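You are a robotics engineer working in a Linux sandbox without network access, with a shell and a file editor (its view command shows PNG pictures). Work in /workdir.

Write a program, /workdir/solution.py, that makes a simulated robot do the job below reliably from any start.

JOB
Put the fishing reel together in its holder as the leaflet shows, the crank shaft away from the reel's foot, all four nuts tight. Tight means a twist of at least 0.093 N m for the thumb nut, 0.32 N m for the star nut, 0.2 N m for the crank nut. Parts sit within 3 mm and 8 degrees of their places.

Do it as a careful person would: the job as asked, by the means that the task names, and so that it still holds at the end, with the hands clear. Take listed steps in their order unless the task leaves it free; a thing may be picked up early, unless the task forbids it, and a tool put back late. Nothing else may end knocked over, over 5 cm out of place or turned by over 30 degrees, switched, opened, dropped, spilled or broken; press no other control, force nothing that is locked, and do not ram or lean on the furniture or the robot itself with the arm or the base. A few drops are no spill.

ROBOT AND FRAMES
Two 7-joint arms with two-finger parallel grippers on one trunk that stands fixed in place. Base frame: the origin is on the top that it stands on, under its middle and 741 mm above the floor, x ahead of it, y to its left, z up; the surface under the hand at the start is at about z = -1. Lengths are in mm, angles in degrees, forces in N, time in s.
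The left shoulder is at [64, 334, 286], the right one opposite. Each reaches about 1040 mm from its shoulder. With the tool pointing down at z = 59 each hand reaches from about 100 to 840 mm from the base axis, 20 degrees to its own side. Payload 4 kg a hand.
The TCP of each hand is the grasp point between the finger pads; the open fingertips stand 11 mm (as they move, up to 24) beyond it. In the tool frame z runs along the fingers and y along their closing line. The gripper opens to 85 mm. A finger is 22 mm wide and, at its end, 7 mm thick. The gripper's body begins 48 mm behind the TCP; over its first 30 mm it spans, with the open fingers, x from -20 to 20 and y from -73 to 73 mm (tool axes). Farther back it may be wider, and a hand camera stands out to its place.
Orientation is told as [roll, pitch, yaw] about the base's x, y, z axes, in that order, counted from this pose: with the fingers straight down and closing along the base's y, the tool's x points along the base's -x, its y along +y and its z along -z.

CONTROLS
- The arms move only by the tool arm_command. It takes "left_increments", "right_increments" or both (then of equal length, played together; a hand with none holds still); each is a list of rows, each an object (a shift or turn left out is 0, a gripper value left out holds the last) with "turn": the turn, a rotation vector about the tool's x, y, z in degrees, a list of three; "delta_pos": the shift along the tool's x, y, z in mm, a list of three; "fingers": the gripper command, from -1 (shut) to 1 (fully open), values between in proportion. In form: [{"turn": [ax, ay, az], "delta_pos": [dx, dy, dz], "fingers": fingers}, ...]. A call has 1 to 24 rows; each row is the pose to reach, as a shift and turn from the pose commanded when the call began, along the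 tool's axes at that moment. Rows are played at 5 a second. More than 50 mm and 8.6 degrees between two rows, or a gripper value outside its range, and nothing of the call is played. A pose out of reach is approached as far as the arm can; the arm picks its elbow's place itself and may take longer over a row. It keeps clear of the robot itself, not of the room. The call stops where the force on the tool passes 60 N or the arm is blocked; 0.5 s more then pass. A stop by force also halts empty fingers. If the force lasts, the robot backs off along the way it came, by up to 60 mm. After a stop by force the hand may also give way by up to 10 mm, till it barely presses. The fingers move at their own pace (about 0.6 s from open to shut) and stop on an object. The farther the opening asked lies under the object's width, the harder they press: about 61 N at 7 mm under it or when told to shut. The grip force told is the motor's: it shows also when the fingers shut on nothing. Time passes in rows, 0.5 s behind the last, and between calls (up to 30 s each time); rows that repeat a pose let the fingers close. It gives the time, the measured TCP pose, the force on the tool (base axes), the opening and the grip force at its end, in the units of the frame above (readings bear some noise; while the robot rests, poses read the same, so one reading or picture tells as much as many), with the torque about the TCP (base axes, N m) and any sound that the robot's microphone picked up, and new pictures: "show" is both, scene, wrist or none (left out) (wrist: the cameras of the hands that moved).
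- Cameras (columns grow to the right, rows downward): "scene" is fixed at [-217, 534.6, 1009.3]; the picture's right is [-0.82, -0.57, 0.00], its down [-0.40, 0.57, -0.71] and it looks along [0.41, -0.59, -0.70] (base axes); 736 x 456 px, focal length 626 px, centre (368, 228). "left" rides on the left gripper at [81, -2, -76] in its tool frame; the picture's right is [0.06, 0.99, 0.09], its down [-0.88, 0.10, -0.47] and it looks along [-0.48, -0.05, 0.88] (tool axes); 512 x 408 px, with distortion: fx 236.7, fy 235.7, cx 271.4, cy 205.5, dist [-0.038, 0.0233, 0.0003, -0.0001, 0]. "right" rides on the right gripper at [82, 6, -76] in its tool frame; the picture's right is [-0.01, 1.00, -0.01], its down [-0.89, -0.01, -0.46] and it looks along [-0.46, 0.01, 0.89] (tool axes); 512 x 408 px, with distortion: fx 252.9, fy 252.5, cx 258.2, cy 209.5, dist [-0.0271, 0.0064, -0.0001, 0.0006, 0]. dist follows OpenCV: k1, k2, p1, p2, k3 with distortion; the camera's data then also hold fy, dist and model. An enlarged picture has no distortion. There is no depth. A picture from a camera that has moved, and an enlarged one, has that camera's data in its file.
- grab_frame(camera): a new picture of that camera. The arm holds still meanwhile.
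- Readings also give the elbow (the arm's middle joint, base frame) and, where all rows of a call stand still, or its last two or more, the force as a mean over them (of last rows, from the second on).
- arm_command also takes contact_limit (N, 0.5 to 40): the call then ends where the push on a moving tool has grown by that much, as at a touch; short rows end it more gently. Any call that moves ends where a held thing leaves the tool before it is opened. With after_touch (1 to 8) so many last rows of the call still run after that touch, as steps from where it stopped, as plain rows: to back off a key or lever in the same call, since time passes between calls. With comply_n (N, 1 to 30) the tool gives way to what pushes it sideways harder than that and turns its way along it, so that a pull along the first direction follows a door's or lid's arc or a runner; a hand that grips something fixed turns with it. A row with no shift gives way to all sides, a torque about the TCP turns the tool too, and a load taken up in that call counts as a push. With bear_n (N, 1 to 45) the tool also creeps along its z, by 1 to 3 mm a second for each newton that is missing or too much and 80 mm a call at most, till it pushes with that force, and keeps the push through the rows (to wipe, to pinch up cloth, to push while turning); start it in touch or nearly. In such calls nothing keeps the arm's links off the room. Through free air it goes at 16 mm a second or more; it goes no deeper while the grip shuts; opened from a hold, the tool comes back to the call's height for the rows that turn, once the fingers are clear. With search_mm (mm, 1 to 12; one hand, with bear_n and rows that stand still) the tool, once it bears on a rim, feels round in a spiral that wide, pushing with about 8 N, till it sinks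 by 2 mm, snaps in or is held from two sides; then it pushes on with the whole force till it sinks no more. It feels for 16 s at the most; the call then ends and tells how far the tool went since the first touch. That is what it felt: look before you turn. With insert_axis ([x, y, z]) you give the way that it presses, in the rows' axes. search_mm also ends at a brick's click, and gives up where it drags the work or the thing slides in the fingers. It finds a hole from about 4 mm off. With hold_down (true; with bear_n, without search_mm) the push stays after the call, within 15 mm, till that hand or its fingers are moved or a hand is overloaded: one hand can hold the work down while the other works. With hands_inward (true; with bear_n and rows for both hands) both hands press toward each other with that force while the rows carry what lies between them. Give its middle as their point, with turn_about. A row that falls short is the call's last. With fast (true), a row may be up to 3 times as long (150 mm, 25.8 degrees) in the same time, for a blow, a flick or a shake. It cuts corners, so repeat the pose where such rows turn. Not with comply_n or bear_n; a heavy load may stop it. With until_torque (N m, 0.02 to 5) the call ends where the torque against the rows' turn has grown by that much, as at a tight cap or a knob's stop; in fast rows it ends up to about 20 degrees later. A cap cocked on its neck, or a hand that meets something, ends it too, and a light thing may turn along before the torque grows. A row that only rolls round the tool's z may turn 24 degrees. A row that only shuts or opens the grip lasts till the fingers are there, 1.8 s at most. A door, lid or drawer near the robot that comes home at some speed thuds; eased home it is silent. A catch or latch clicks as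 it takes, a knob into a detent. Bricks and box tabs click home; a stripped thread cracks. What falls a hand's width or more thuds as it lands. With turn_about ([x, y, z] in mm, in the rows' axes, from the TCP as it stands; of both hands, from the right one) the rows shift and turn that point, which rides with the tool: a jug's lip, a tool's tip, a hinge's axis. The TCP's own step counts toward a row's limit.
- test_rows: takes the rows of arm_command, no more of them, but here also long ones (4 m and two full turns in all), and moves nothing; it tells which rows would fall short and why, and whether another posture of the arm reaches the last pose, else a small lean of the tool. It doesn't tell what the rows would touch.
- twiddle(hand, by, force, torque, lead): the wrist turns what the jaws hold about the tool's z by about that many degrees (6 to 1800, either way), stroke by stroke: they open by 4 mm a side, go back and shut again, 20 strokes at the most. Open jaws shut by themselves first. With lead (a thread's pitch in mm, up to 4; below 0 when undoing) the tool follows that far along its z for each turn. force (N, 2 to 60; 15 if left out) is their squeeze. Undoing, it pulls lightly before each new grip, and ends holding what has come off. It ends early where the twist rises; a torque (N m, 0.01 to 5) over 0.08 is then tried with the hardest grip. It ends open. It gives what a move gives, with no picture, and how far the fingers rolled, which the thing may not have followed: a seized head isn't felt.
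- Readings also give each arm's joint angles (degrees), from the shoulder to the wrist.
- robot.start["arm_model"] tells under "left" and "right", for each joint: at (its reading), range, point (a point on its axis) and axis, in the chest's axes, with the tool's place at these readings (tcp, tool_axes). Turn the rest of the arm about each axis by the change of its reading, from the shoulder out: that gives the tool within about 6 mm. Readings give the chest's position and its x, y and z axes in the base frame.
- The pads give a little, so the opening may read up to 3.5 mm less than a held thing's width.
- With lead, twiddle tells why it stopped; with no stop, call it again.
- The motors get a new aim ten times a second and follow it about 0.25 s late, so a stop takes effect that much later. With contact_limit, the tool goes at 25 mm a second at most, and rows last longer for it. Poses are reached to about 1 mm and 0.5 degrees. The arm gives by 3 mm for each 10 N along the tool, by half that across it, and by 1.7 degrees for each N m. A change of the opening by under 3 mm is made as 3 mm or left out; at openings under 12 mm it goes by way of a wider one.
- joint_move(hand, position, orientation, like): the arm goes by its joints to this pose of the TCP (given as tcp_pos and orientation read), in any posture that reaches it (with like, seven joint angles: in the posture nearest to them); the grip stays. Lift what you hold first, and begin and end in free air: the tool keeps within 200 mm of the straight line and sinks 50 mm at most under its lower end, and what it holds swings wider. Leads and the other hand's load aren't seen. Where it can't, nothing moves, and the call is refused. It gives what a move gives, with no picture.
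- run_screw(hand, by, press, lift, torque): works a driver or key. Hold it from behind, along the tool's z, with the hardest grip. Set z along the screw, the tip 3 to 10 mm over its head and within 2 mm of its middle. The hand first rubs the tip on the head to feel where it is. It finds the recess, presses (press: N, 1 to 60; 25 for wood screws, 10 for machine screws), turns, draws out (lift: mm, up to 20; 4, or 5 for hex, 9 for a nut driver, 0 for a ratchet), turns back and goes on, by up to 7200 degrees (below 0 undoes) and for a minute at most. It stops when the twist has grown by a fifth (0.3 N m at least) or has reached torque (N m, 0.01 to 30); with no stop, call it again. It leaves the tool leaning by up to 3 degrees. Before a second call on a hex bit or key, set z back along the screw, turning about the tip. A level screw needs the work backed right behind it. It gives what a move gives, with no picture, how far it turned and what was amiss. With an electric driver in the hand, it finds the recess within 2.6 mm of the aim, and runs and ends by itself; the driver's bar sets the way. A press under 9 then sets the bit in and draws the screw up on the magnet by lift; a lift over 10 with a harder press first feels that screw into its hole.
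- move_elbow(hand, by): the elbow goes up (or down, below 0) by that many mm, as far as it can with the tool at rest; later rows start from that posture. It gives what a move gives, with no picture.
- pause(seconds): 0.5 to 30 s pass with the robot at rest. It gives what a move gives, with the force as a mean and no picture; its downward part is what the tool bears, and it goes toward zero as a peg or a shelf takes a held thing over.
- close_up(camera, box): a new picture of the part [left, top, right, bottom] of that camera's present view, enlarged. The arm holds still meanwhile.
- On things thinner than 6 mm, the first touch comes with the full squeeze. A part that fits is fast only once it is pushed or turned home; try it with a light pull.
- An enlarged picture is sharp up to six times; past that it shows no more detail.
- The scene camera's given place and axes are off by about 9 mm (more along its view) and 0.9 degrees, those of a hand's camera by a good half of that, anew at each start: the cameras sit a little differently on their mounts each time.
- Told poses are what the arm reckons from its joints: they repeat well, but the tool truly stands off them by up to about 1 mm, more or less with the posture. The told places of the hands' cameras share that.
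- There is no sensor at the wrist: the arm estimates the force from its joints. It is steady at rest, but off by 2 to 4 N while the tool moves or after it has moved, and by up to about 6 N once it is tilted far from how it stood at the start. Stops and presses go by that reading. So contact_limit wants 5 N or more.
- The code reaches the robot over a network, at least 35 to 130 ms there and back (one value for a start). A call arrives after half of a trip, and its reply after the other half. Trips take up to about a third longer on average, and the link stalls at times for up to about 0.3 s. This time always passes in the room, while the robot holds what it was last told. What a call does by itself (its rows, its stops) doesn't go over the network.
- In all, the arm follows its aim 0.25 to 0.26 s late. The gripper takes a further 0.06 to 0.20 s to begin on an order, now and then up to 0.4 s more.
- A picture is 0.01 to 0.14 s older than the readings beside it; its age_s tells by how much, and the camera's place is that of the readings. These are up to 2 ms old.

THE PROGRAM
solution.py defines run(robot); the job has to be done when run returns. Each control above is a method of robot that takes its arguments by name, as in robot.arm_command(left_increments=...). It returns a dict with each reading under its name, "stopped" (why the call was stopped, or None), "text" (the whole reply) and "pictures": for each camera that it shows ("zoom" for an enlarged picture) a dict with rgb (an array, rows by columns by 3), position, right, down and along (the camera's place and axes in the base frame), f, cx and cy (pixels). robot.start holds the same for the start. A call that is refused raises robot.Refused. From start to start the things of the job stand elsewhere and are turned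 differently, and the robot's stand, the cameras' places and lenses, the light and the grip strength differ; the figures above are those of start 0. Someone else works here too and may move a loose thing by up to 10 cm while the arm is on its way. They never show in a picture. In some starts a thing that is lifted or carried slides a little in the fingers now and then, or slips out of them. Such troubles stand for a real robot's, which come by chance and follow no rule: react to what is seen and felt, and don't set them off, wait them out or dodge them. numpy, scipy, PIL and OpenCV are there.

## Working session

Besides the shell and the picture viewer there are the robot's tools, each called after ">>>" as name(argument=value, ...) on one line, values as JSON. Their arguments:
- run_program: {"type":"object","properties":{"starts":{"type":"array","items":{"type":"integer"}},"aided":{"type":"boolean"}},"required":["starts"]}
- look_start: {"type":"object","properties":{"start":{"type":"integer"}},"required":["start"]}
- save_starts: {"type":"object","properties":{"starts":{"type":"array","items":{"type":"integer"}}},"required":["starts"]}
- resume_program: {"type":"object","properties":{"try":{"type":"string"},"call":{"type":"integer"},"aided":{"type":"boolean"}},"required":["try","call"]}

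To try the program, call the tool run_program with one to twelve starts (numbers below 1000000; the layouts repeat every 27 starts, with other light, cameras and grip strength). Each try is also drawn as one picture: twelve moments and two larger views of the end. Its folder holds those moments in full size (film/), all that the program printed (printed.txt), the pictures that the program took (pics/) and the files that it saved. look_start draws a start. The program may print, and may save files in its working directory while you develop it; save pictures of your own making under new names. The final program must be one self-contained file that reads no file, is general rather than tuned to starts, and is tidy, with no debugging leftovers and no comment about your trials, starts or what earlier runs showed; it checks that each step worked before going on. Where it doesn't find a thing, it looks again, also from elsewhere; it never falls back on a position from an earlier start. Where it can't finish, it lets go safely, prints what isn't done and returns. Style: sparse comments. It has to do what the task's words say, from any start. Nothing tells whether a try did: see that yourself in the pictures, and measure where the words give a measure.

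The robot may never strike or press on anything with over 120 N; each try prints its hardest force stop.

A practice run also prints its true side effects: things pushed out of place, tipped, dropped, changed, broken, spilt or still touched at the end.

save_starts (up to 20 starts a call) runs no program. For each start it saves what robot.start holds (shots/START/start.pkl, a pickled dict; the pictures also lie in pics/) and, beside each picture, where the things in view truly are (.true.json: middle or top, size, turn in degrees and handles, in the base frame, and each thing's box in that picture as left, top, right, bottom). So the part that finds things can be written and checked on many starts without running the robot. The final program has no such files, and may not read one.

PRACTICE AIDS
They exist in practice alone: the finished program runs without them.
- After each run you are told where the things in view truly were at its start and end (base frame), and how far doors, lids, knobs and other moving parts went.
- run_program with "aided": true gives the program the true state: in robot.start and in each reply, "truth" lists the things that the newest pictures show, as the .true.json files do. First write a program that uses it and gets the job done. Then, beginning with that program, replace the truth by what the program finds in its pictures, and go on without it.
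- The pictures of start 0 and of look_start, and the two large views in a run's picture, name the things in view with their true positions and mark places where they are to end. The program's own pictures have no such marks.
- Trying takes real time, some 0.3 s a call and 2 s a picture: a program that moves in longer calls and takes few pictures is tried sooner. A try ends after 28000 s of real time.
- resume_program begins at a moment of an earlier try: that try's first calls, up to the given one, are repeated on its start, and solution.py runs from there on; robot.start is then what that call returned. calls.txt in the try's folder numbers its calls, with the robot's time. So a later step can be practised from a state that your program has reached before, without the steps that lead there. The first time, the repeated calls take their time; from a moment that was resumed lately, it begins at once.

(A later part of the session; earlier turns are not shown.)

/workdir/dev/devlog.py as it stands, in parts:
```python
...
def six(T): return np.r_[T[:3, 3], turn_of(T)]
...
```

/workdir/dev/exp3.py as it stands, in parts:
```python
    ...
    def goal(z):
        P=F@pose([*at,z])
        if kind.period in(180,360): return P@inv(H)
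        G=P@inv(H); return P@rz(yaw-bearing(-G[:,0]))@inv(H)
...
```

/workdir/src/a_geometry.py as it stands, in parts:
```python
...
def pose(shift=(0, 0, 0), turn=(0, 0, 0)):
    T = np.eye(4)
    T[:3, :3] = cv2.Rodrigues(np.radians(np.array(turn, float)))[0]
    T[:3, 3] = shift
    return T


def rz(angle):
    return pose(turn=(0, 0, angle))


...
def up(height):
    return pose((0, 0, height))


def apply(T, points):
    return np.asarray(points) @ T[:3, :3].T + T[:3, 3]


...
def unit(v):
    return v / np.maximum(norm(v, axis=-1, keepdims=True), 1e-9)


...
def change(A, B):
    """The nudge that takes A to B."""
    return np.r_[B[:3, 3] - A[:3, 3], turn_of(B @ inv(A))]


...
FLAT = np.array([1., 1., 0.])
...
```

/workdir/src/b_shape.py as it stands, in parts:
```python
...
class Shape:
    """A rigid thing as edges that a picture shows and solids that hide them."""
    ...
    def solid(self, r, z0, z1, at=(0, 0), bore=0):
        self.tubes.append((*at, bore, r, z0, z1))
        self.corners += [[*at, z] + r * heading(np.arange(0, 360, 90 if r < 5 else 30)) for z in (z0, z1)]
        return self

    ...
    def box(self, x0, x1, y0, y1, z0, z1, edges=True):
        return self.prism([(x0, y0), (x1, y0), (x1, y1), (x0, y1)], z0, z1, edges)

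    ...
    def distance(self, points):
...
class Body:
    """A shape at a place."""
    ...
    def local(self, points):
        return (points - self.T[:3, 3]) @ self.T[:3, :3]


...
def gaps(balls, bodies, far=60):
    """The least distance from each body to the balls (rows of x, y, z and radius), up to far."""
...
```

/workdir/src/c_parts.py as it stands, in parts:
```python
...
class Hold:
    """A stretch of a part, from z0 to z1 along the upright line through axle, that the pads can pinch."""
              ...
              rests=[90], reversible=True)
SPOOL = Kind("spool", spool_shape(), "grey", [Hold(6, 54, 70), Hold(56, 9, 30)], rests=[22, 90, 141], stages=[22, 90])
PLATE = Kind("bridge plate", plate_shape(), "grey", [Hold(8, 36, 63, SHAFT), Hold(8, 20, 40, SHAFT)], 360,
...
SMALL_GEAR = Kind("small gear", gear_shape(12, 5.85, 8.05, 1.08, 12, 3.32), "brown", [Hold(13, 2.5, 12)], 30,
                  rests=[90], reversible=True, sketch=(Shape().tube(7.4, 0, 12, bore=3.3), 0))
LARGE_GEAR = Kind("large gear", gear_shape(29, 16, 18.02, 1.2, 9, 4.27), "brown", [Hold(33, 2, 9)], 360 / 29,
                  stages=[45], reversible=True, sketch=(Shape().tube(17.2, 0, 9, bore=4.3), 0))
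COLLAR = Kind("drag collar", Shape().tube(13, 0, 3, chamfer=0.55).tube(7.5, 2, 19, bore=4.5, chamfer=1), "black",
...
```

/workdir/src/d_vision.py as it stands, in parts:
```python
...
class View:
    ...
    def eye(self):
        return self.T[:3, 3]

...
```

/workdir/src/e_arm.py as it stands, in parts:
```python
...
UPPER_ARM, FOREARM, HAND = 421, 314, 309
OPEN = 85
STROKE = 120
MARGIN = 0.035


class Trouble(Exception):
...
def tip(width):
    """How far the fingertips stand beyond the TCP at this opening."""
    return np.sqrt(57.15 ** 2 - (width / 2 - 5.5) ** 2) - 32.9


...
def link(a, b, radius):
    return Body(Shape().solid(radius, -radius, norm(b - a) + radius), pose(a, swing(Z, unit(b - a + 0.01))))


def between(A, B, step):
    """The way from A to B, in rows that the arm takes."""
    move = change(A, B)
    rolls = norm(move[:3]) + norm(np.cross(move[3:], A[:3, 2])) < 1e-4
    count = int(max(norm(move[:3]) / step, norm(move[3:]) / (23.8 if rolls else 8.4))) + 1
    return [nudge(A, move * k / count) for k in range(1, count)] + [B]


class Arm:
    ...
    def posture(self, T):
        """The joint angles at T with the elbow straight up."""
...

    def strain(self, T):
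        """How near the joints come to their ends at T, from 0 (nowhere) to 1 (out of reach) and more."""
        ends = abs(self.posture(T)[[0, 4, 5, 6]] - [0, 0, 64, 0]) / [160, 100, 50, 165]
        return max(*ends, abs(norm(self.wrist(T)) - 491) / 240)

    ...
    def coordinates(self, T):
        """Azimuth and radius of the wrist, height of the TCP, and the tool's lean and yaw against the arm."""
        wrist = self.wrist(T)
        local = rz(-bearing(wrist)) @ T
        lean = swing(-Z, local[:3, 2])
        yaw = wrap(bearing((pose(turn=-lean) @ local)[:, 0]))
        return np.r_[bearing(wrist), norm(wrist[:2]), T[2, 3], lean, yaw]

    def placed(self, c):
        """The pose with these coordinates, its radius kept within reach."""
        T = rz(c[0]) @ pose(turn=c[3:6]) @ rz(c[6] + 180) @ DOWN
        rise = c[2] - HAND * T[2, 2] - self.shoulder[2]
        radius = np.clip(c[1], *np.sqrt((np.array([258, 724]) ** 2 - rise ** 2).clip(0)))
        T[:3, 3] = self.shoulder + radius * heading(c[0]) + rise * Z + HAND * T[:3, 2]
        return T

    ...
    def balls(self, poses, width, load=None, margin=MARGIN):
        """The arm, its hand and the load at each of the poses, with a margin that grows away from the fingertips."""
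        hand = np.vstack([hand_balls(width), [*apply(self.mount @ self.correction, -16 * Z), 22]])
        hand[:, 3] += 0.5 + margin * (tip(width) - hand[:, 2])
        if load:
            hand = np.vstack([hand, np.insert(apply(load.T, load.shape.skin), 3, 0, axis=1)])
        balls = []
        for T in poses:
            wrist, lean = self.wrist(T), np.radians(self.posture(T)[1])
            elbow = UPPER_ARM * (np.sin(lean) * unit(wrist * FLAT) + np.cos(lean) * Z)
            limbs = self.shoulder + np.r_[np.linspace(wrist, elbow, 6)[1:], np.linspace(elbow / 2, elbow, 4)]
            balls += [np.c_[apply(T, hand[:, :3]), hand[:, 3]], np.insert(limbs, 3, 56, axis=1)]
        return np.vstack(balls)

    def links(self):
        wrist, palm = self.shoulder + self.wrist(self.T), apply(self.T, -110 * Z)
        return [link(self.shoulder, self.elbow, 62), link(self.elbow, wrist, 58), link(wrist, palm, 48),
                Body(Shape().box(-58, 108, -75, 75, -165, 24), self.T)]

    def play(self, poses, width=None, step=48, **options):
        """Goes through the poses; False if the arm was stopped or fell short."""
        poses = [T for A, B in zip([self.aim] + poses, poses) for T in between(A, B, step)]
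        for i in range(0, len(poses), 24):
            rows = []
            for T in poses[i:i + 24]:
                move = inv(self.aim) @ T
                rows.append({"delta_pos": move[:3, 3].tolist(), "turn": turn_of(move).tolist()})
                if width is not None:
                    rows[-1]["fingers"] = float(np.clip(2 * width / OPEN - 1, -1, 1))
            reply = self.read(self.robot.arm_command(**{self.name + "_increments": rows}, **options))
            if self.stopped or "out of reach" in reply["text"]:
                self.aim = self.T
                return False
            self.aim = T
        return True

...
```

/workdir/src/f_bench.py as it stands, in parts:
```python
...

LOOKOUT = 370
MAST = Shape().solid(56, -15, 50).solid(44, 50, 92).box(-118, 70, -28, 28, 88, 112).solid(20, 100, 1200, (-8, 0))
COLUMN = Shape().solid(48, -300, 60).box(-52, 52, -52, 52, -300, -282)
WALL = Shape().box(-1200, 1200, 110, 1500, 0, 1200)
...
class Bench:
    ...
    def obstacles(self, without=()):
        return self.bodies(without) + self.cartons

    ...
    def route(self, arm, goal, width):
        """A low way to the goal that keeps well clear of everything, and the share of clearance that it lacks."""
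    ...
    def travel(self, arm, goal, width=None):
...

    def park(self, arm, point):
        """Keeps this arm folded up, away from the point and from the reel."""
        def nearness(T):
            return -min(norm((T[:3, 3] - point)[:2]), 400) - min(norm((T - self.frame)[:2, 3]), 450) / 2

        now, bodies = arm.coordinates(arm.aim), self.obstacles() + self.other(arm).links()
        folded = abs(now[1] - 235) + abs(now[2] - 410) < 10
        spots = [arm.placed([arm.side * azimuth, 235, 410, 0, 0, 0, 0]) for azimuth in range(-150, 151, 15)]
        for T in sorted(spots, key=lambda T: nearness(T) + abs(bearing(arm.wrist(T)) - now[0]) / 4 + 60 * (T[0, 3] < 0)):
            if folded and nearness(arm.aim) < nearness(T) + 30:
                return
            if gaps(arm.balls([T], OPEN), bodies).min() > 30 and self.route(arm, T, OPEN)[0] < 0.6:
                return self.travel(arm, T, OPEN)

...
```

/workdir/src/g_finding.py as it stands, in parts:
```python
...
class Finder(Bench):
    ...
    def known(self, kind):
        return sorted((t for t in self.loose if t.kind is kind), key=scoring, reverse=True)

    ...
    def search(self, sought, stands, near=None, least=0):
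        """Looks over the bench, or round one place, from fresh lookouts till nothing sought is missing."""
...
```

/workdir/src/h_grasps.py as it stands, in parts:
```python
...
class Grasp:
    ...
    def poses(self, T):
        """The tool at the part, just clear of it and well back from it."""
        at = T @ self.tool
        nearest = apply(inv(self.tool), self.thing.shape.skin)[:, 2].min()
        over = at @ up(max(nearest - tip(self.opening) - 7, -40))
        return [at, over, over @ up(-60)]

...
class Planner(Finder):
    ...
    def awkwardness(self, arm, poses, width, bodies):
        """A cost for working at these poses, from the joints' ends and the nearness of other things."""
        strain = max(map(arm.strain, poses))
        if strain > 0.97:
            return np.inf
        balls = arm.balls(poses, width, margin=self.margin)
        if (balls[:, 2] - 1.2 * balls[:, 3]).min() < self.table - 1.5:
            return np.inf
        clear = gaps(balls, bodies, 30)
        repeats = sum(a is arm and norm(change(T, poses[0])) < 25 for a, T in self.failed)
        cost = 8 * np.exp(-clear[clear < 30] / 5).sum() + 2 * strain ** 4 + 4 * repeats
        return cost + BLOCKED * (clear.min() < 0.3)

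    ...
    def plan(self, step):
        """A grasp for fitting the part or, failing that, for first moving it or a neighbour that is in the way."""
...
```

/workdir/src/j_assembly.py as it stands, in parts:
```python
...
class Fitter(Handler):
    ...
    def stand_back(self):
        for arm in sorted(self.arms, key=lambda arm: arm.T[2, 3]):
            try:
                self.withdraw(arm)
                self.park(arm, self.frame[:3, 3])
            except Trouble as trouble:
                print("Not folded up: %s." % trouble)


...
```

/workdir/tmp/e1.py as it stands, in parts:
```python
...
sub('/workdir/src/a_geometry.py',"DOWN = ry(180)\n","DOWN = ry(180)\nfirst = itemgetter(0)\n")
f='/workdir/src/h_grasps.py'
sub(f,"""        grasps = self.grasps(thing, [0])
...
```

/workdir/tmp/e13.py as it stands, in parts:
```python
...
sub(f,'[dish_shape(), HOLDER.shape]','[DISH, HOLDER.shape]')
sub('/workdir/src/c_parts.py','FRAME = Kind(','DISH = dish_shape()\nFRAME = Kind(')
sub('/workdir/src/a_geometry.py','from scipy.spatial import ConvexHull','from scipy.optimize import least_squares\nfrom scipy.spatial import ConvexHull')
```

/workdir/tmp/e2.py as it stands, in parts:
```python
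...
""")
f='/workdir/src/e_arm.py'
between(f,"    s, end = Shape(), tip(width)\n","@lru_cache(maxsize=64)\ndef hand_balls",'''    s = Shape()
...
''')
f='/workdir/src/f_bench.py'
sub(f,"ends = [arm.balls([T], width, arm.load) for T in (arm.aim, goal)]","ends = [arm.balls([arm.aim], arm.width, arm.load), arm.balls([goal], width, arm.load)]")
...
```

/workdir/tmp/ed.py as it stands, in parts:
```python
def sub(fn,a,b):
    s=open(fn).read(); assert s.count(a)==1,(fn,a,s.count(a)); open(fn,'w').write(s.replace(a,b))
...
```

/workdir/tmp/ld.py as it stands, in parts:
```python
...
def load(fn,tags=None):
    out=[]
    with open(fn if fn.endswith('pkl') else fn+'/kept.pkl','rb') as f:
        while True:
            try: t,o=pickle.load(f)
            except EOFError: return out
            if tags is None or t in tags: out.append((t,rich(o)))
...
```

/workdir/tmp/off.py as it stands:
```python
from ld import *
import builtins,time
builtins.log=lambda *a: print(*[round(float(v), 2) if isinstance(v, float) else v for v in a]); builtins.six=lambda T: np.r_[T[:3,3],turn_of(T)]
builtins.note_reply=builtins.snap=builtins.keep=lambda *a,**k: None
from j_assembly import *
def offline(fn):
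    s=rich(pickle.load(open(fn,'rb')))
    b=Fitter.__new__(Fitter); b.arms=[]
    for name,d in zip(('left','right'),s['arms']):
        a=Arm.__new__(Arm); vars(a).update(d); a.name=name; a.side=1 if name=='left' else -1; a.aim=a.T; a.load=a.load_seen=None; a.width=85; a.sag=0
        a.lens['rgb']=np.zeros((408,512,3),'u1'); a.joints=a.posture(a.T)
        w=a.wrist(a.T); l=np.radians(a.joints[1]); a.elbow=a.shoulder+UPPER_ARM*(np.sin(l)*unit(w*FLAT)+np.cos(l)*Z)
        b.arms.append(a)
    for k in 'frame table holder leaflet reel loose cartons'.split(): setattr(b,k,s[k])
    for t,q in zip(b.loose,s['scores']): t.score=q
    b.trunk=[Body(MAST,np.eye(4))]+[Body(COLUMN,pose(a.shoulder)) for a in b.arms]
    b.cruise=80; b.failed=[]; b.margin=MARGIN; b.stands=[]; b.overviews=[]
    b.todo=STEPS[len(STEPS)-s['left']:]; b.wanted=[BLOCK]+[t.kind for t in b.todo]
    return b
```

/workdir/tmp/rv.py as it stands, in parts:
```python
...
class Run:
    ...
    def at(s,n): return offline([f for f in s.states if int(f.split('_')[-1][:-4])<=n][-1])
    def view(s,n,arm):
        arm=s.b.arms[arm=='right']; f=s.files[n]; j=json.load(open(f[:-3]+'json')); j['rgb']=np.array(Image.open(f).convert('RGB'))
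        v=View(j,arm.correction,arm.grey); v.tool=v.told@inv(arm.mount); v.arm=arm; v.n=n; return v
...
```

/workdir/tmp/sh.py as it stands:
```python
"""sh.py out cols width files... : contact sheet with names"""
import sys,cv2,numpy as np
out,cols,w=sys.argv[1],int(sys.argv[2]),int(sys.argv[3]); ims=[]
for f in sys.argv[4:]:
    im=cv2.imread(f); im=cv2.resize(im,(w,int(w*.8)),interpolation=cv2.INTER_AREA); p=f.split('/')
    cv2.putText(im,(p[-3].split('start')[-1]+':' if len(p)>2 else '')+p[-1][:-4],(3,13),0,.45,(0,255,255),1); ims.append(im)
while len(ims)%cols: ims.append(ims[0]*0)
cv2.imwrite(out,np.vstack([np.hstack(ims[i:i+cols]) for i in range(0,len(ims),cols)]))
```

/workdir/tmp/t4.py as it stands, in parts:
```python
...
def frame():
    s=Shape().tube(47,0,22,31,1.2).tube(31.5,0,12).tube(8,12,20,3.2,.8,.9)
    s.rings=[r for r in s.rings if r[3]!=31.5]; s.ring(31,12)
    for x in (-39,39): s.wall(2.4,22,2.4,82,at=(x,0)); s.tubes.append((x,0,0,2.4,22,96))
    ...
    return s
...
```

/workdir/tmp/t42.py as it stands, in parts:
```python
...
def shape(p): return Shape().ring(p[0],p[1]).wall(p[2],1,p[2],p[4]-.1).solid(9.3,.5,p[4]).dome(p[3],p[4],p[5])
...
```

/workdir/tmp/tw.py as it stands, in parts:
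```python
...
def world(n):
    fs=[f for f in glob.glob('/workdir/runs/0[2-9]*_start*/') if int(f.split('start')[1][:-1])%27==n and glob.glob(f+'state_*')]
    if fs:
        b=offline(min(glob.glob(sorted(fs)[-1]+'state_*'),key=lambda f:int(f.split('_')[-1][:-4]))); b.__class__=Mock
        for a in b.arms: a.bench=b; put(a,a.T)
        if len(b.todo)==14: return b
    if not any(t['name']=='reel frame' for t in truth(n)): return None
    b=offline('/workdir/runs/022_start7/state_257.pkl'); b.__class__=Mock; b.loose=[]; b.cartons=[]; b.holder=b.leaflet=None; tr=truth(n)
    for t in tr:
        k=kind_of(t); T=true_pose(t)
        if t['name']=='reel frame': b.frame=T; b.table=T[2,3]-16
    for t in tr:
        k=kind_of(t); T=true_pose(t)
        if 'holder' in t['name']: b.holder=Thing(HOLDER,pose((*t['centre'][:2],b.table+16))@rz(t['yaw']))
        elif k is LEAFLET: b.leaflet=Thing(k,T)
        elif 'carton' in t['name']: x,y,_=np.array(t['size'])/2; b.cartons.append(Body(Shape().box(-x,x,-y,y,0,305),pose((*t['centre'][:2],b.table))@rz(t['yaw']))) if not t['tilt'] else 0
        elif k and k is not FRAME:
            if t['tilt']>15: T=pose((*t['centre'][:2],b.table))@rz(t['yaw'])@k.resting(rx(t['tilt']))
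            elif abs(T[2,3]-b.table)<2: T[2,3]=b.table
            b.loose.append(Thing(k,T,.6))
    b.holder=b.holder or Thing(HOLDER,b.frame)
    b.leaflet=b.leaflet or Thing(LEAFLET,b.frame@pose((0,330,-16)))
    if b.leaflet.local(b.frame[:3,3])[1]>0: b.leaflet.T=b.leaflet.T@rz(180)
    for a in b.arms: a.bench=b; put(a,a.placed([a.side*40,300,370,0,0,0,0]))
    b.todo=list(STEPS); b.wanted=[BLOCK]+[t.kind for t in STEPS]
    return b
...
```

```bash
cd /workdir && cat > tmp/t48.py <<'EOF'
from off import *
import re
np.set_printoptions(precision=0,suppress=True,linewidth=200)
P=pickle.load(open('/workdir/runs/024_start3/probes.pkl','rb'))
b=offline('/workdir/runs/022_start7/state_257.pkl'); L,R=b.arms
for p in P:
    L.shoulder,R.shoulder=p['sh']; R.T=p['oT']; R.elbow=p['oelbow']; L.mount=p['mount']; L.correction=np.eye(4)
    m=re.search(r"\(row (\d+): (.*?); short by (\S+) mm and (\S+) deg",p['text'])
    if not m: print(p['tag'],'free'); continue
    k=int(m[1])-1; T=p['poses'][k]; d=unit(change(p['poses'][0],p['poses'][-1])[:3]); T=pose(-float(m[3])*d)@T
    bodies=dict(zip(['mast','Lcol','Rcol','upper','fore','wrist','hand'],[Body(MAST,np.eye(4))]+[Body(COLUMN,pose(a.shoulder)) for a in b.arms]+R.links()))
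    balls=L.balls([T],p['width'],margin=0)
    best=min(((B.shape.distance(B.local(balls[:,:3]))-balls[:,3]).min(),n,(B.shape.distance(B.local(balls[:,:3]))-balls[:,3]).argmin()) for n,B in bodies.items())
    c=R.shoulder if 'other' in p['tag'] else L.shoulder if 'own' in p['tag'] else 0*Z
    print('%-28s %-6s k%2d s%2.0f r%4.0f gap%4.0f %s'%(p['tag'],m[2][-5:],k,float(m[3]),norm((T[:3,3]-c)[:2]),best[0],best[1]),apply(inv(T),balls[best[2],:3]),'z',round(balls[best[2],2]))
EOF
cd tmp && python3 t48.py
```

```text
other col z5 yaw0 w27         body  k12 s13 r 153 gap  -8 Rcol [ 91.   2. -91.] z 96
other col z5 yaw-90 w27       body  k15 s11 r 121 gap  -0 Rcol [  0. -53. -80.] z 85
other col z5 yaw180 w27      r arm  k15 s 6 r 116 gap   1 upper [   0.    0. -309.] z 314
other col z5 yaw45 w27        body  k13 s 4 r 134 gap   3 Rcol [  78.   46. -164.] z 169
other col z80 yaw0 w27        body  k12 s12 r 152 gap  -9 Rcol [ 91.   2. -91.] z 171
other col z80 yaw-90 w27      body  k15 s11 r 121 gap  -0 Rcol [  0. -53. -80.] z 160
other col z80 yaw180 w27     r arm  k16 s 9 r 109 gap -10 upper [   0.    0. -309.] z 389
other col z80 yaw45 w27      r arm  k13 s 7 r 137 gap  -8 upper [  78.   46. -164.] z 244
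other col z160 yaw0 w27      r arm  k11 s10 r 160 gap -13 upper [ 91.   2. -91.] z 251
other col z160 yaw-90 w27    r arm  k14 s 5 r 125 gap  -7 upper [ -0. -53. -80.] z 240
other col z160 yaw180 w27    r arm  k15 s 7 r 117 gap  -4 upper [   0.    0. -309.] z 469
other col z160 yaw45 w27     r arm  k12 s 4 r 144 gap  -2 upper [  78.   46. -139.] z 299
other col z260 yaw0 w27      r arm  k14 s 4 r 124 gap -54 upper [ 91.   2. -91.] z 351
other col z260 yaw-90 w27    r arm  k15 s12 r 122 gap -19 upper [  20.  -73. -100.] z 360
other col z260 yaw180 w27    r arm  k18 s10 r  90 gap -36 upper [ -56.  -17. -121.] z 381
other col z260 yaw45 w27     r arm  k17 s 9 r  99 gap -29 upper [  46.   34. -152.] z 412
other col z5 yaw0 w85         body  k12 s12 r 152 gap  -9 Rcol [ 91.   2. -91.] z 96
other col z5 yaw-90 w85       body  k14 s10 r 130 gap  -2 Rcol [  0. -53.   1.] z 4
other col z5 yaw180 w85      r arm  k15 s 6 r 116 gap   1 upper [   0.    0. -309.] z 314
other col z5 yaw45 w85        body  k13 s 4 r 134 gap   3 Rcol [  78.   46. -164.] z 169
other col z80 yaw0 w85        body  k12 s12 r 152 gap  -9 Rcol [ 91.   2. -91.] z 171
other col z80 yaw-90 w85      body  k14 s10 r 130 gap   8 Rcol [  8. -63. -39.] z 119
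other col z80 yaw180 w85     r arm  k16 s 9 r 109 gap -10 upper [   0.    0. -309.] z 389
other col z80 yaw45 w85      r arm  k13 s 8 r 138 gap  -7 upper [  78.   46. -164.] z 244
other col z160 yaw0 w85      r arm  k11 s10 r 160 gap -13 upper [ 91.   2. -91.] z 251
other col z160 yaw-90 w85     body  k14 s10 r 130 gap  -2 upper [ -0. -53. -80.] z 240
other col z160 yaw180 w85    r arm  k15 s 7 r 117 gap  -4 upper [   0.    0. -309.] z 469
other col z160 yaw45 w85     r arm  k12 s 4 r 144 gap  -2 upper [  78.   46. -139.] z 299
other col z260 yaw0 w85      r arm  k14 s 4 r 124 gap -54 upper [ 91.   2. -91.] z 351
other col z260 yaw-90 w85    r arm  k13 s10 r 140 gap  -1 upper [  20.  -73. -100.] z 360
other col z260 yaw180 w85    r arm  k18 s 9 r  89 gap -37 upper [ -56.  -17. -121.] z 381
other col z260 yaw45 w85     r arm  k17 s10 r 100 gap -29 upper [  46.   34. -152.] z 412
other az-150 z5 way10         body  k11 s 5 r 155 gap  -6 Rcol [ 91.   2. -91.] z 96
other az-150 z5 way45         body  k12 s12 r 152 gap  -9 Rcol [ 91.   2. -91.] z 96
other az-150 z5 way80         body  k12 s10 r 150 gap -11 Rcol [ 91.   2. -91.] z 96
other az-150 z100 way10       body  k12 s12 r 152 gap  -9 Rcol [ 91.   2. -91.] z 191
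other az-150 z100 way45       body  k12 s10 r 150 gap -11 Rcol [ 91.   2. -91.] z 191
other az-150 z100 way80       body  k12 s 9 r 149 gap -12 Rcol [ 91.   2. -91.] z 191
other az-150 z200 way10      r arm  k11 s 4 r 154 gap -23 upper [ 91.   2. -91.] z 291
other az-150 z200 way45      r arm  k12 s10 r 150 gap -27 upper [ 91.   2. -91.] z 291
other az-150 z200 way80      r arm  k10 s13 r 173 gap  -4 upper [ 91.   2. -91.] z 291
other az-15 z5 way10          body  k11 s 5 r 155 gap  -6 Rcol [ 91.   2. -91.] z 96
other az-15 z5 way45          body  k12 s12 r 152 gap  -9 Rcol [ 91.   2. -91.] z 96
other az-15 z5 way80          body  k12 s10 r 150 gap -11 Rcol [ 91.   2. -91.] z 96
other az-15 z100 way10        body  k12 s12 r 152 gap -11 hand [  -0.   -0. -309.] z 409
other az-15 z100 way45        body  k12 s13 r 153 gap  -8 Rcol [ 91.   2. -91.] z 191
other az-15 z100 way80       r arm  k11 s 4 r 154 gap  -7 Rcol [ 91.   2. -91.] z 191
other az-15 z200 way10       r arm  k 0 s11 r 271 gap -11 hand [   0.    0. -309.] z 509
other az-15 z200 way45       r arm  k11 s12 r 162 gap -13 upper [ 91.   2. -91.] z 291
other az-15 z200 way80       r arm  k10 s 5 r 165 gap -10 upper [ 91.   2. -91.] z 291
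mast z5 way0 yaw0             body  k12 s12 r 122 gap -30 mast [ 91.   2. -91.] z 96
mast z5 way0 yaw180           body  k15 s 9 r  89 gap -20 mast [-43.  -4. -90.] z 95
mast z5 way50 yaw0           lder)  k 0 s36 r 266 gap  49 Lcol [-20.  73. -48.] z 53
mast z5 way50 yaw180         lder)  k 0 s38 r 268 gap  50 Lcol [ 20. -73. -48.] z 53
mast z5 way90 yaw0           lder)  k 0 s23 r 253 gap  78 Lcol [-43.  -4. -90.] z 95
mast z5 way90 yaw180         lder)  k 0 s31 r 261 gap  70 Lcol [ 91.   2. -91.] z 96
mast z80 way0 yaw0            body  k14 s 5 r  95 gap -30 mast [ 91.   2. -91.] z 171
mast z80 way0 yaw180          body  k18 s 8 r  58 gap -15 mast [ -9.  24. -26.] z 106
mast z80 way50 yaw0           body  k14 s 5 r  95 gap -23 mast [ 91.   2. -91.] z 171
mast z80 way50 yaw180         body  k17 s 4 r  64 gap -17 mast [ -8.  24. -26.] z 106
mast z80 way90 yaw0           body  k17 s 8 r  62 gap -23 mast [  46.   34. -152.] z 232
mast z80 way90 yaw180         body  k18 s 5 r  50 gap -17 mast [  -0.    0. -309.] z 389
mast z160 way0 yaw0           body  k16 s 5 r  75 gap -34 mast [ 91.   2. -91.] z 251
mast z160 way0 yaw180         body  k20 s 6 r  36 gap -29 mast [ -43.    4. -108.] z 268
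mast z160 way50 yaw0          body  k18 s 9 r  59 gap -28 mast [  66.   17. -152.] z 312
mast z160 way50 yaw180        body  k19 s 4 r  44 gap -26 mast [ -43.   -4. -108.] z 268
mast z160 way90 yaw0          body  k20 s 9 r  36 gap -32 mast [   0.    0. -309.] z 469
mast z160 way90 yaw180        body  k20 s 9 r  36 gap -32 mast [   0.    0. -309.] z 469
mast z300 way0 yaw0           body  k20 s 9 r  39 gap -32 mast [  46.    0. -152.] z 452
mast z300 way0 yaw180 free
mast z300 way50 yaw0 free
mast z300 way50 yaw180 free
mast z300 way90 yaw0 free
mast z300 way90 yaw180 free
limb-mast y-80 z10            body  k11 s11 r 105 gap  -9 mast [-11.  49. -40.] z 50
limb-mast y-80 z200 free
limb-mast y-150 z10 free
limb-mast y-150 z200 free
limb-mast y-200 z10           body  k 6 s15 r 242 gap -10 Rcol [ 91.   2. -91.] z 101
limb-mast y-200 z200         r arm  k 4 s 6 r 252 gap -15 upper [ 91.   2. -91.] z 291
own cam-out tilt25           lder)  k 0 s119 r 379 gap  78 Lcol [  34.    0. -495.] z 444
own cam-in tilt25            lder)  k 0 s127 r 387 gap  78 Lcol [ -42.    0. -499.] z 445
own cam-out tilt35           lder)  k 0 s136 r 396 gap  80 Lcol [ -43.    0. -474.] z 423
own cam-in tilt35            lder)  k 0 s152 r 412 gap  79 Lcol [  30.    0. -488.] z 426
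own cam-out tilt45           lder)  k 0 s145 r 405 gap  87 Lcol [-110.    0. -419.] z 383
own cam-in tilt45            lder)  k 0 s170 r 430 gap  85 Lcol [  96.    0. -450.] z 396
own cam-out tilt56           lder)  k 0 s152 r 412 gap  57 Lcol [   0.    0. -309.] z 183
own cam-in tilt56            lder)  k 0 s188 r 448 gap  93 Lcol [   0.   -0. -309.] z 183
```

```bash
cd /workdir && sed -n '/^\[1107 /,/^\[1122 /p' runs/023_start7/log.txt | grep -v hop | cut -c1-220; ls runs/023_start7/state*; ls runs/023_start7/snaps | tr '\n' ' '; python3 tmp/sh.py tmp/a.png 4 400 runs/023_start7/snaps/*small_gear* runs/023_start7/snaps/0[4-6]*spool*
```

```text
[1107 1480]   seen 0.72 [-0.36  0.13  0.58 -0.02  0.22  0.36] | true [-0.3 -0.1  0.9] yaw -1 tilt 0
[1107 1480] STEP 5 small gear
[1107 1480]  plan left small gear [ 147.57 -320.75   -3.64] slant 0.05 spin 189.25 tilt -15.82 later 0 open 27 cost 31.45 relay
[1116 1500]   hover 0.69 [-0.8  -0.26  0.02  0.03 -0.02  0.4 ]
[1118 1504]   gap -1.22
[1118 1504]   over 0.62 [-0.01 -0.   -0.33  0.04 -0.11 -0.05] z -0.36 | true [0.2 0.  0.9] yaw -10 tilt 0
[1120 1506]     > left hand out of reach, approached as far as the arm can: row 2 (row 2: the arm would meet the robot's body; short by 6.0 mm and 0.0 degrees)
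[1120 1506]   TROUBLE the fingers met something beside the small gear
[1122 1509]   stand left [-80.   500.   360.42  -0.    -0.     0.   100.  ] 33 ['crank nut', 'thumb nut', 'small gear']
runs/023_start7/state_1071.pkl
runs/023_start7/state_1107.pkl
runs/023_start7/state_1203.pkl
runs/023_start7/state_223.pkl
runs/023_start7/state_262.pkl
runs/023_start7/state_350.pkl
runs/023_start7/state_418.pkl
runs/023_start7/state_470.pkl
runs/023_start7/state_955.pkl
0234_hoverpillar.jpg 0236_overpillar.jpg 0241_grippillar.jpg 0262_seenpillar.jpg 0281_hoverpillar.jpg 0283_overpillar.jpg 0288_grippillar.jpg 0318_hoverpillar.jpg 0320_overpillar.jpg 0325_grippillar.jpg 0350_seenpillar.jpg 0361_hoverpillar.jpg 0363_overpillar.jpg 0368_grippillar.jpg 0390_hoverpillar.jpg 0392_overpillar.jpg 0397_grippillar.jpg 0418_seenpillar.jpg 0429_hoverspool.jpg 0431_overspool.jpg 0436_gripspool.jpg 0481_hoverspool.jpg 0483_overspool.jpg 0574_hoverspool.jpg 0576_overspool.jpg 0613_hoverspool.jpg 0615_overspool.jpg 0650_hoverspool.jpg 0652_overspool.jpg 0657_gripspool.jpg 0672_hoverspool.jpg 0734_hoverspool.jpg 0736_overspool.jpg 0741_gripspool.jpg 0792_hoverspool.jpg 0794_overspool.jpg 0799_gripspool.jpg 0863_slidspool.jpg 0879_slidspool.jpg 0888_slidspool.jpg 0890_slidspool.jpg 0924_slidspool.jpg 0966_hoverspool.jpg 0968_overspool.jpg 0973_gripspool.jpg 0994_hoverspool.jpg 0996_overspool.jpg 1001_gripspool.jpg 1040_hoverspool.jpg 1042_overspool.jpg 1047_gripspool.jpg 1071_seenspool.jpg 1078_hoverbridge_plate.jpg 1080_overbridge_plate.jpg 1085_gripbridge_plate.jpg 1106_reel.jpg 1107_seenbridge_plate.jpg 1116_hoversmall_gear.jpg 1118_oversmall_gear.jpg 1203_hoversmall_gear.jpg 
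```

View /workdir/tmp/a.png

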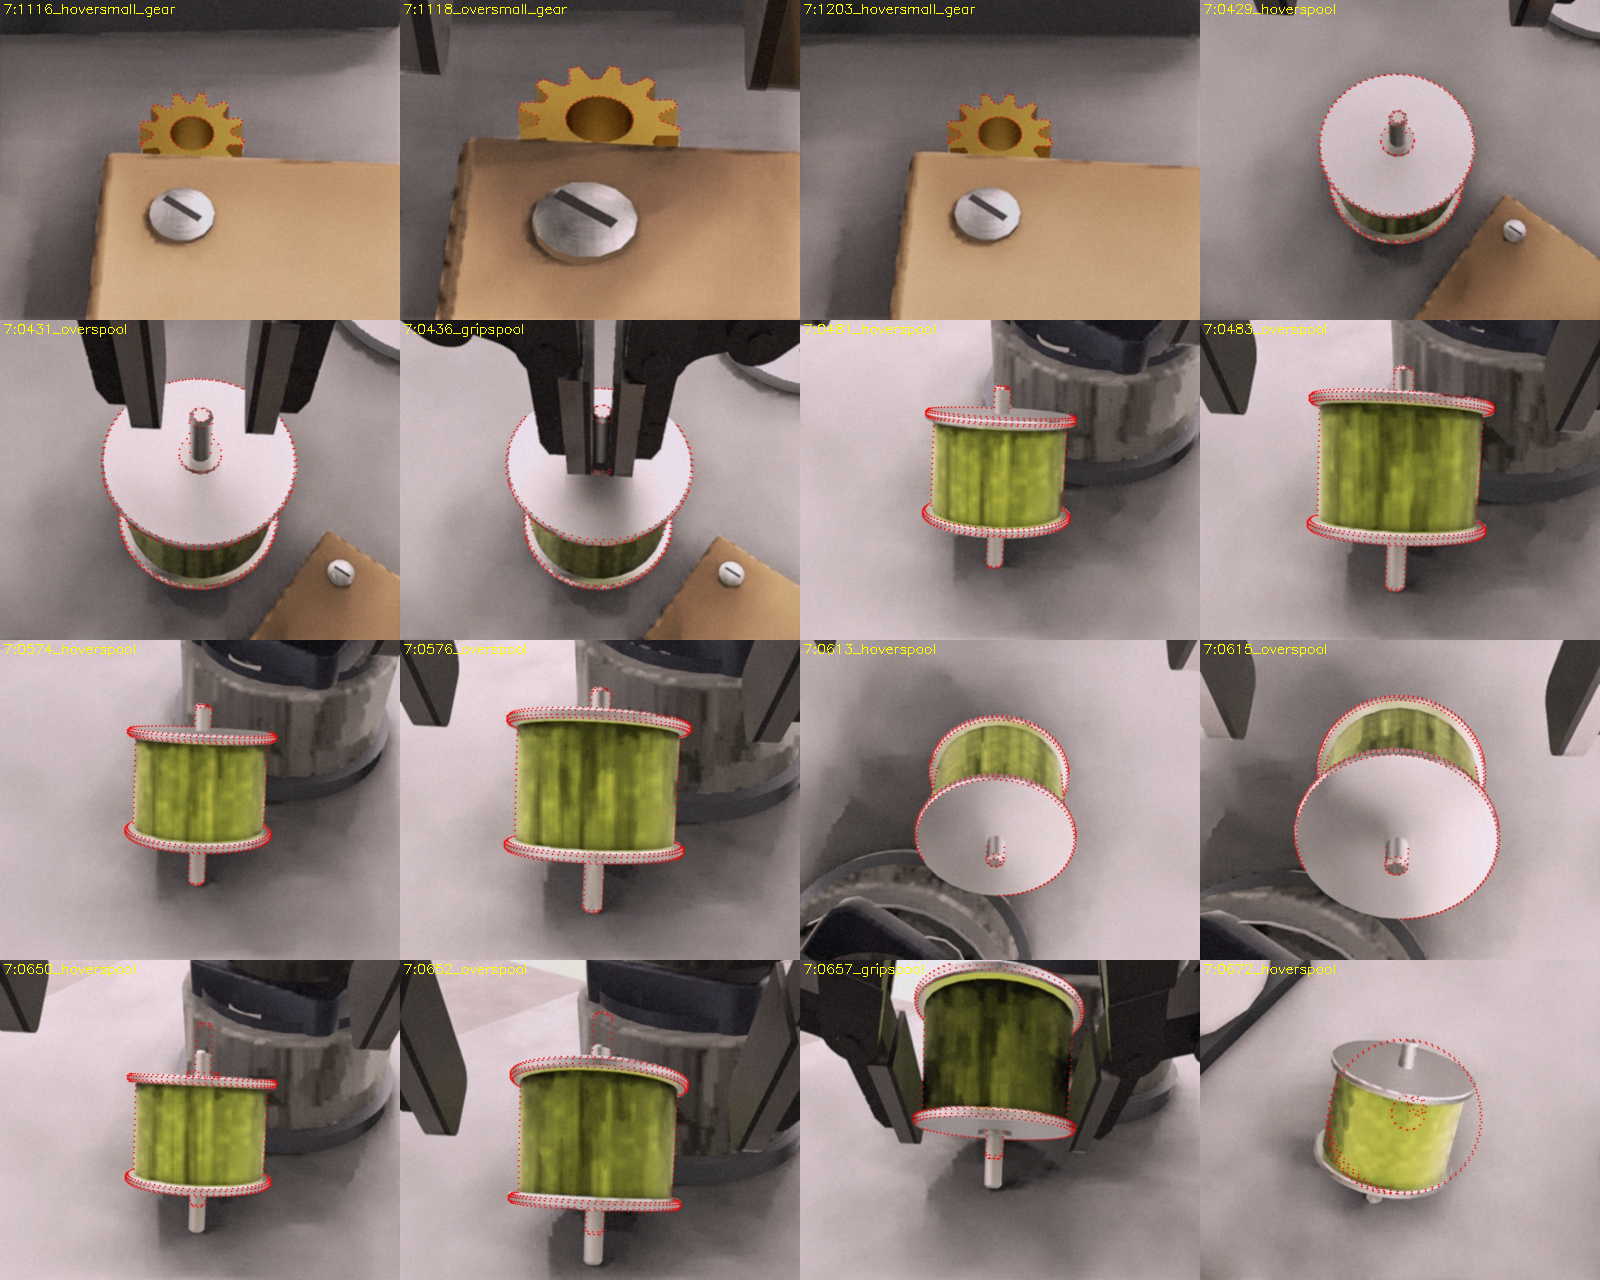

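```bash
cd /workdir && cat src/b_shape.py | sed -n 1,187p | grep -v "^$" | head -170; cat > tmp/t49.py <<'EOF'
from rv import *
np.set_printoptions(precision=1,suppress=True,linewidth=200)
r=Run('023_start7'); b=r.at(1107); L,R=b.arms
v=r.view(1118,'left'); T=v.tool; g=b.known(SMALL_GEAR)[0]
print(six(T),L.shoulder,R.shoulder,b.table,g.middle)
for d in (0,6,12,18):
    balls=L.balls([T@up(d)],27,margin=0); B=b.trunk[2]
    dist=B.shape.distance(B.local(balls[:,:3]))-balls[:,3]
    print(d,(T@up(d+tip(27)))[:3,3],[(dist[i].round(1),apply(inv(T@up(d)),balls[i,:3]).round().tolist(),balls[i,2].round()) for i in np.argsort(dist)[:3]],gaps(balls,b.trunk[:1],200))
EOF
cd tmp; python3 t49.py
```

```text
from a_geometry import *  #DEV
# ---------------------------------------------------------------- shapes
class Shape:
    """A rigid thing as edges that a picture shows and solids that hide them."""
    def __init__(self):
        self.rings, self.walls, self.domes, self.lines = [], [], [], []
        self.tubes, self.blocks, self.corners = [], [], []
    def ring(self, r, z, at=(0, 0)):
        self.rings.append((*at, z, r))
        return self
    def wall(self, r0, z0, r1, z1, at=(0, 0)):
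        self.walls.append((*at, r0, z0, r1, z1))
        return self
    def solid(self, r, z0, z1, at=(0, 0), bore=0):
        self.tubes.append((*at, bore, r, z0, z1))
        self.corners += [[*at, z] + r * heading(np.arange(0, 360, 90 if r < 5 else 30)) for z in (z0, z1)]
        return self
    def convex(self, corners):
        faces = np.unique(ConvexHull(corners).equations.round(6), axis=0)
        self.blocks.append((faces[:, :3], -faces[:, 3]))
        self.corners.append(corners)
        return self
    def outline(self, corners, z):
        self.lines += [((*a, z), (*b, z)) for a, b in zip(corners, np.roll(corners, -1, 0))]
        return self
    def tube(self, r, z0, z1, bore=0, chamfer=0, mouth=0, at=(0, 0)):
        for z, inward in ((z0, 1), (z1, -1)):
            self.ring(r - chamfer, z, at)
            if chamfer:
                self.ring(r, z + inward * chamfer, at)
            if bore:
                self.ring(bore + mouth, z, at)
            if mouth:
                self.ring(bore, z + inward * mouth, at)
        self.solid(r - chamfer, z0, z1, at, bore + mouth)
        if chamfer or mouth:
            self.tubes.append((*at, bore, r, z0 + max(chamfer, mouth), z1 - max(chamfer, mouth)))
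        return self.wall(r, z0 + chamfer, r, z1 - chamfer, at)
    def dome(self, r, z0, z1):
        radius = (r * r / (z1 - z0) + z1 - z0) / 2
        self.domes.append((radius, z1 - radius, z0))
        for z in np.linspace(z0, z1, 5)[1:-1]:
            self.solid(np.sqrt((z1 - z) * (2 * radius + z - z1)), z0, z)
        self.corners.append([z1 * Z])
        return self.ring(r, z0)
    def prism(self, corners, z0, z1, edges=True):
        if edges:
            self.outline(corners, z0).outline(corners, z1)
            self.lines += [((*c, z0), (*c, z1)) for c in corners]
        return self.convex([(*c, z) for c in corners for z in (z0, z1)])
    def box(self, x0, x1, y0, y1, z0, z1, edges=True):
        return self.prism([(x0, y0), (x1, y0), (x1, y1), (x0, y1)], z0, z1, edges)
    @cached_property
    def skin(self):
        return np.vstack(self.corners)
    @cached_property
    def ball(self):
        centre = (self.skin.min(0) + self.skin.max(0)) / 2
        return centre, 1.04 * norm(self.skin - centre, axis=1).max()
    def distance(self, points):
        gap = np.full(len(points), np.inf)
        if self.tubes:
            x, y, _, outer, z0, z1 = np.array(self.tubes).T[:, :, None]
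            beside = np.hypot(points[:, 0] - x, points[:, 1] - y) - outer
            beyond = np.maximum(z0 - points[:, 2], points[:, 2] - z1)
            gap = (np.hypot(beside.clip(0), beyond.clip(0)) + np.maximum(beside, beyond).clip(None, 0)).min(0)
        for normals, offsets in self.blocks:
            gap = np.minimum(gap, (points @ normals.T - offsets).max(1))
        return gap
    def top(self, points):
        """The height of the highest broad face over or under each point."""
        heights = [np.full(len(points), -np.inf)]
        for x, y, inner, outer, _, z in self.tubes:
            r = np.hypot(points[:, 0] - x, points[:, 1] - y)
            heights.append(np.where((outer > 15) & (r >= inner) & (r < outer), z, -np.inf))
        for normals, offsets in self.blocks:
            level = abs(normals[:, 2]) < 0.5
            within = (points @ normals[level].T < offsets[level]).all(1)
            heights.append(np.where(within, offsets[normals[:, 2].argmax()], -np.inf))
        return np.max(heights, axis=0)
    def hides(self, eye, points, margin=-0.06):
        ray = eye - points
        hidden = np.zeros(len(points), bool)
        if self.tubes:
            x, y, inner, outer, z0, z1 = np.array(self.tubes).T[:, :, None]
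            rise = np.where(abs(ray[:, 2]) < 1e-6, 1e-6, ray[:, 2])
            a, b = (z0 - margin - points[:, 2]) / rise, (z1 + margin - points[:, 2]) / rise
            first, last = np.minimum(a, b).clip(0, 1), np.maximum(a, b).clip(0, 1)
            dx, dy = points[:, 0] - x, points[:, 1] - y
            nearest = -(dx * ray[:, 0] + dy * ray[:, 1]) / (ray[:, 0] ** 2 + ray[:, 1] ** 2 + 1e-9)
            r0, r1, r2 = (np.hypot(dx + t * ray[:, 0], dy + t * ray[:, 1])
                          for t in (nearest.clip(first, last), first, last))
            in_wall = (inner == 0) | (np.maximum(r1, r2) > inner - margin)
            hidden = ((last > first) & (r0 < outer + margin) & in_wall).any(0)
        for normals, offsets in self.blocks:
            rate = ray @ normals.T + 1e-9
            t = (offsets + margin - points @ normals.T) / rate
            hidden |= np.where(rate < 0, t, 0).max(1).clip(0) < np.where(rate > 0, t, 1).min(1).clip(None, 1)
        return hidden
    def edges(self, eye, spacing):
        """Points on the edges that are seen from eye, and the edges' directions there."""
        points, tangents, lines = [np.zeros((0, 3))], [np.zeros((0, 3))], list(self.lines)
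        for x, y, z, r in self.rings:
            count = max(8, int(2 * np.pi * r / spacing))
            out = heading(np.arange(count) * 360 / count + 37 * r)
            points.append([x, y, z] + r * out)
            tangents.append(out[:, [1, 0, 2]] * [-1, 1, 0])
        for r, z, z0 in self.domes:
            toward = unit(eye - z * Z)
            out = apply(pose(turn=swing(Z, toward)), heading(np.arange(0, 360, np.degrees(spacing / r))))
            out = unit(out + toward * r / norm(eye - z * Z))
            out = out[z + r * out[:, 2] > z0]
            points.append(z * Z + r * out)
            tangents.append(np.cross(out, toward))
        for x, y, r0, z0, r1, z1 in self.walls:
            toward = eye[:2] - [x, y]
            cosine = (r0 + (r1 - r0) * (eye[2] - z0) / (z1 - z0)) / (norm(toward) + 1e-9)
            for sign in (1, -1) if abs(cosine) < 1 else ():
                out = heading(bearing(toward) + sign * np.degrees(np.arccos(cosine)))
                lines.append(([x, y, z0] + r0 * out, [x, y, z1] + r1 * out))
        if lines:
            a, b = np.array(lines, float).transpose(1, 0, 2)
            seen_length = norm(np.cross(b - a, unit(eye - a)), axis=1)
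            counts = np.ceil(seen_length / spacing - 0.15).astype(int)
            which = np.repeat(np.arange(len(a)), counts)
            share = (np.arange(len(which)) - (np.cumsum(counts) - counts)[which] + 0.5) / counts[which]
            points.append(a[which] + share[:, None] * (b - a)[which])
            tangents.append(unit(b - a)[which])
        points, tangents = np.vstack(points), np.vstack(tangents)
        seen = ~self.hides(eye, points)
        return points[seen], tangents[seen]
class Body:
    """A shape at a place."""
    def __init__(self, shape, T):
        self.shape, self.T = shape, T
    @property
    def centre(self):
        return apply(self.T, self.shape.ball[0])
    def local(self, points):
        return (points - self.T[:3, 3]) @ self.T[:3, :3]
def in_sight(eye, points, bodies):
    seen = np.ones(len(points), bool)
    rays = unit(points - eye)
    for body in bodies:
        toward = body.centre - eye
        near = seen & (toward @ toward - (rays @ toward).clip(0) ** 2 < body.shape.ball[1] ** 2)
        if near.any():
            seen[near] = ~body.shape.hides(body.local(eye), body.local(points[near]), 0.4)
    return seen
def gaps(balls, bodies, far=60):
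    """The least distance from each body to the balls (rows of x, y, z and radius), up to far."""
    low, high = (balls[:, :3] - balls[:, 3:]).min(0), (balls[:, :3] + balls[:, 3:]).max(0)
    out = np.full(len(bodies), float(far))
    for i, body in enumerate(bodies):
        centre, reach = body.centre, body.shape.ball[1] + far
        if norm(centre - centre.clip(low, high)) < reach:
            near = balls[norm(balls[:, :3] - centre, axis=1) - balls[:, 3] < reach]
            out[i] = (body.shape.distance(body.local(near[:, :3])) - near[:, 3]).min(initial=far)
    return out
[ 148.1 -321.3   35.5 -177.4    7.7   24.2] [ 60.  330.2 285.9] [  60.  -329.8  285.9] -9.582758859305933 [ 147.6 -320.7   -3.6]
0 [ 141.8 -320.7   12.7] [(np.float64(5.2), [-56.0, 17.0, -77.0], np.float64(125.0)), (np.float64(9.2), [-43.0, 4.0, -90.0], np.float64(134.0)), (np.float64(11.0), [-43.0, -4.0, -90.0], np.float64(134.0))] [74.]
6 [ 140.2 -320.6    6.9] [(np.float64(3.6), [-56.0, 17.0, -77.0], np.float64(119.0)), (np.float64(7.7), [-43.0, 4.0, -90.0], np.float64(128.0)), (np.float64(9.5), [-43.0, -4.0, -90.0], np.float64(128.0))] [73.4]
12 [ 138.6 -320.4    1.1] [(np.float64(2.0), [-56.0, 17.0, -77.0], np.float64(113.0)), (np.float64(6.1), [-43.0, 4.0, -90.0], np.float64(122.0)), (np.float64(7.9), [-43.0, -4.0, -90.0], np.float64(122.0))] [72.8]
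18 [ 137.  -320.2   -4.7] [(np.float64(0.4), [-56.0, 17.0, -77.0], np.float64(107.0)), (np.float64(4.5), [-43.0, 4.0, -90.0], np.float64(116.0)), (np.float64(6.4), [-43.0, -4.0, -90.0], np.float64(116.0))] [72.2]
```

```bash
cd /workdir && cat > tmp/e14.py <<'EOF'
from ed import *
f='/workdir/src/e_arm.py'
sub(f,'''            wrist, lean = self.wrist(T), np.radians(self.posture(T)[1])
            elbow = UPPER_ARM * (np.sin(lean) * unit(wrist * FLAT) + np.cos(lean) * Z)
            limbs = self.shoulder + np.r_[np.linspace(wrist, elbow, 6)[1:], np.linspace(elbow / 2, elbow, 4)]
''','''            elbow = self.raised_elbow(T)
            limbs = self.shoulder + np.r_[np.linspace(self.wrist(T), elbow, 6)[1:], np.linspace(elbow / 2, elbow, 4)]
''')
between(f,'    def links(self):','    def play(','''    def links(self, T=None):
        """The arm as bodies, as it stands or as it would stand at T."""
        T, elbow = (self.T, self.elbow) if T is None else (T, self.shoulder + self.raised_elbow(T))
        wrist, palm = apply(T, -HAND * Z), apply(T, -110 * Z)
        return [link(self.shoulder, elbow, 62), link(elbow, wrist, 58), link(wrist, palm, 48), Body(GRIPPER, T)]

''')
sub(f,'MARGIN = 0.035\n','MARGIN = 0.035\nGRIPPER = Shape().box(-58, 108, -75, 75, -165, 24)\n')
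sub(f,'''    def strain(self, T):''','''    def raised_elbow(self, T):
        lean = np.radians(self.posture(T)[1])
        return UPPER_ARM * (np.sin(lean) * unit(self.wrist(T) * FLAT) + np.cos(lean) * Z)

    def strain(self, T):''')
f='/workdir/src/f_bench.py'
sub(f,'COLUMN = Shape().solid(48, -300, 60).box','COLUMN = Shape().solid(51, -300, 0).solid(62, -45, 60).box')
between(f,'    def park(self',None,'''    def park(self, arm, goal):
        """Keeps this arm folded up, away from the reel and from the other arm on its way to the goal."""
        def nearness(T):
            distances = np.minimum(norm([(T - goal)[:2, 3], (T - self.frame)[:2, 3]], axis=1), (300, 450))
            return -distances @ (1, 0.5) - 4 * gaps(balls, arm.links(T), 90).min()

        def cost(T):
            return nearness(T) + abs(arm.coordinates(T)[:2] - (now[0], 0)) @ (0.25, 0.4) + 60 * (T[0, 3] < 0)

        other, now = self.other(arm), arm.coordinates(arm.aim)
        balls, bodies = other.balls([other.aim, goal, goal @ up(80)], OPEN), self.obstacles() + other.links()
        spots = [arm.placed([arm.side * azimuth, radius, PARKED, 0, 0, 0, 0])
                 for azimuth, radius in product(range(-150, 151, 15), (235, 365))]
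        for T in sorted(spots, key=cost):
            if abs(now[2] - PARKED) < 5 and nearness(arm.aim) < nearness(T) + 50:
                return
            if gaps(arm.balls([T], OPEN), bodies).min() > 30 and self.route(arm, T, OPEN)[0] < 0.6:
                return self.travel(arm, T, OPEN)

    def send(self, arm, goal, width=None):
        """Makes room for the arm and takes it to the goal."""
        self.park(self.other(arm), goal)
        self.travel(arm, goal, width)
''')
sub(f,'LOOKOUT = 370\n','LOOKOUT, PARKED = 370, 410\n')
sub('/workdir/src/j_assembly.py','self.park(arm, self.frame[:3, 3])','self.park(arm, self.other(arm).aim)')
f='/workdir/src/h_grasps.py'
sub(f,'''        repeats = sum(a is arm and norm(change(T, poses[0])) < 25 for a, T in self.failed)
        cost = 8 * np.exp(-clear[clear < 30] / 5).sum() + 2 * strain ** 4 + 4 * repeats
''','''        changes = [change(T, poses[0]) for a, T in self.failed if a is arm]
        repeats = sum(1.5 + 2.5 * (norm(x) < 25) for x in changes if norm(x[:3]) < 25)
        cost = 8 * np.exp(-clear[clear < 30] / 5).sum() + 2 * strain ** 4 + repeats
''')
f='/workdir/src/c_parts.py'
sub(f,'''[Hold(6, 54, 70), Hold(56, 9, 30)], rests=[22, 90, 141], stages=[22, 90])''','''[Hold(6, 54, 70), Hold(56, 9, 13), Hold(56, 47, 51)],
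             rests=[22, 90, 141], stages=[22, 90])''')
sub(f,'''                  stages=[45], reversible''','''                  rests=[90], stages=[45], reversible''')
EOF
cd tmp && python3 e14.py && cat > t50.py <<'EOF'
from off import *
np.set_printoptions(precision=1,suppress=True,linewidth=200)
rng=np.random.default_rng(1)
for i in range(8):
    b=offline('/workdir/runs/023_start7/state_1107.pkl'); g=b.known(SMALL_GEAR)[0]; g.T=pose(rng.normal(size=3)*.5*(i>0))@g.T@rz(rng.uniform(0,30)); t0=time.time()
    try:
        p=b.plan(b.todo[0]); balls=p.arm.balls(p.poses(p.thing.T)[:1],p.opening,margin=0)
        print(p.arm.name,p.thing.kind.name,round(p.spin),round(p.tilt),round(p.aside,1),round(p.cost),b.margin,gaps(balls,[b.trunk[2],b.holder]),apply(inv(p.tool),7*Z),round(time.time()-t0))
    except Trouble as e: print(e)
EOF
python3 t50.py
```

```text
the small gear cannot be gripped where it is
the small gear cannot be gripped where it is
the small gear cannot be gripped where it is
left small gear 175 -18 1.1 36 0.00875 [2.1 0.5] [ 8.7  0.  20.1] 6
the small gear cannot be gripped where it is
the small gear cannot be gripped where it is
left small gear 180 -18 0.9 36 0.00875 [2.9 0.6] [ 7.9 -0.  20.2] 5
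the small gear cannot be gripped where it is
```

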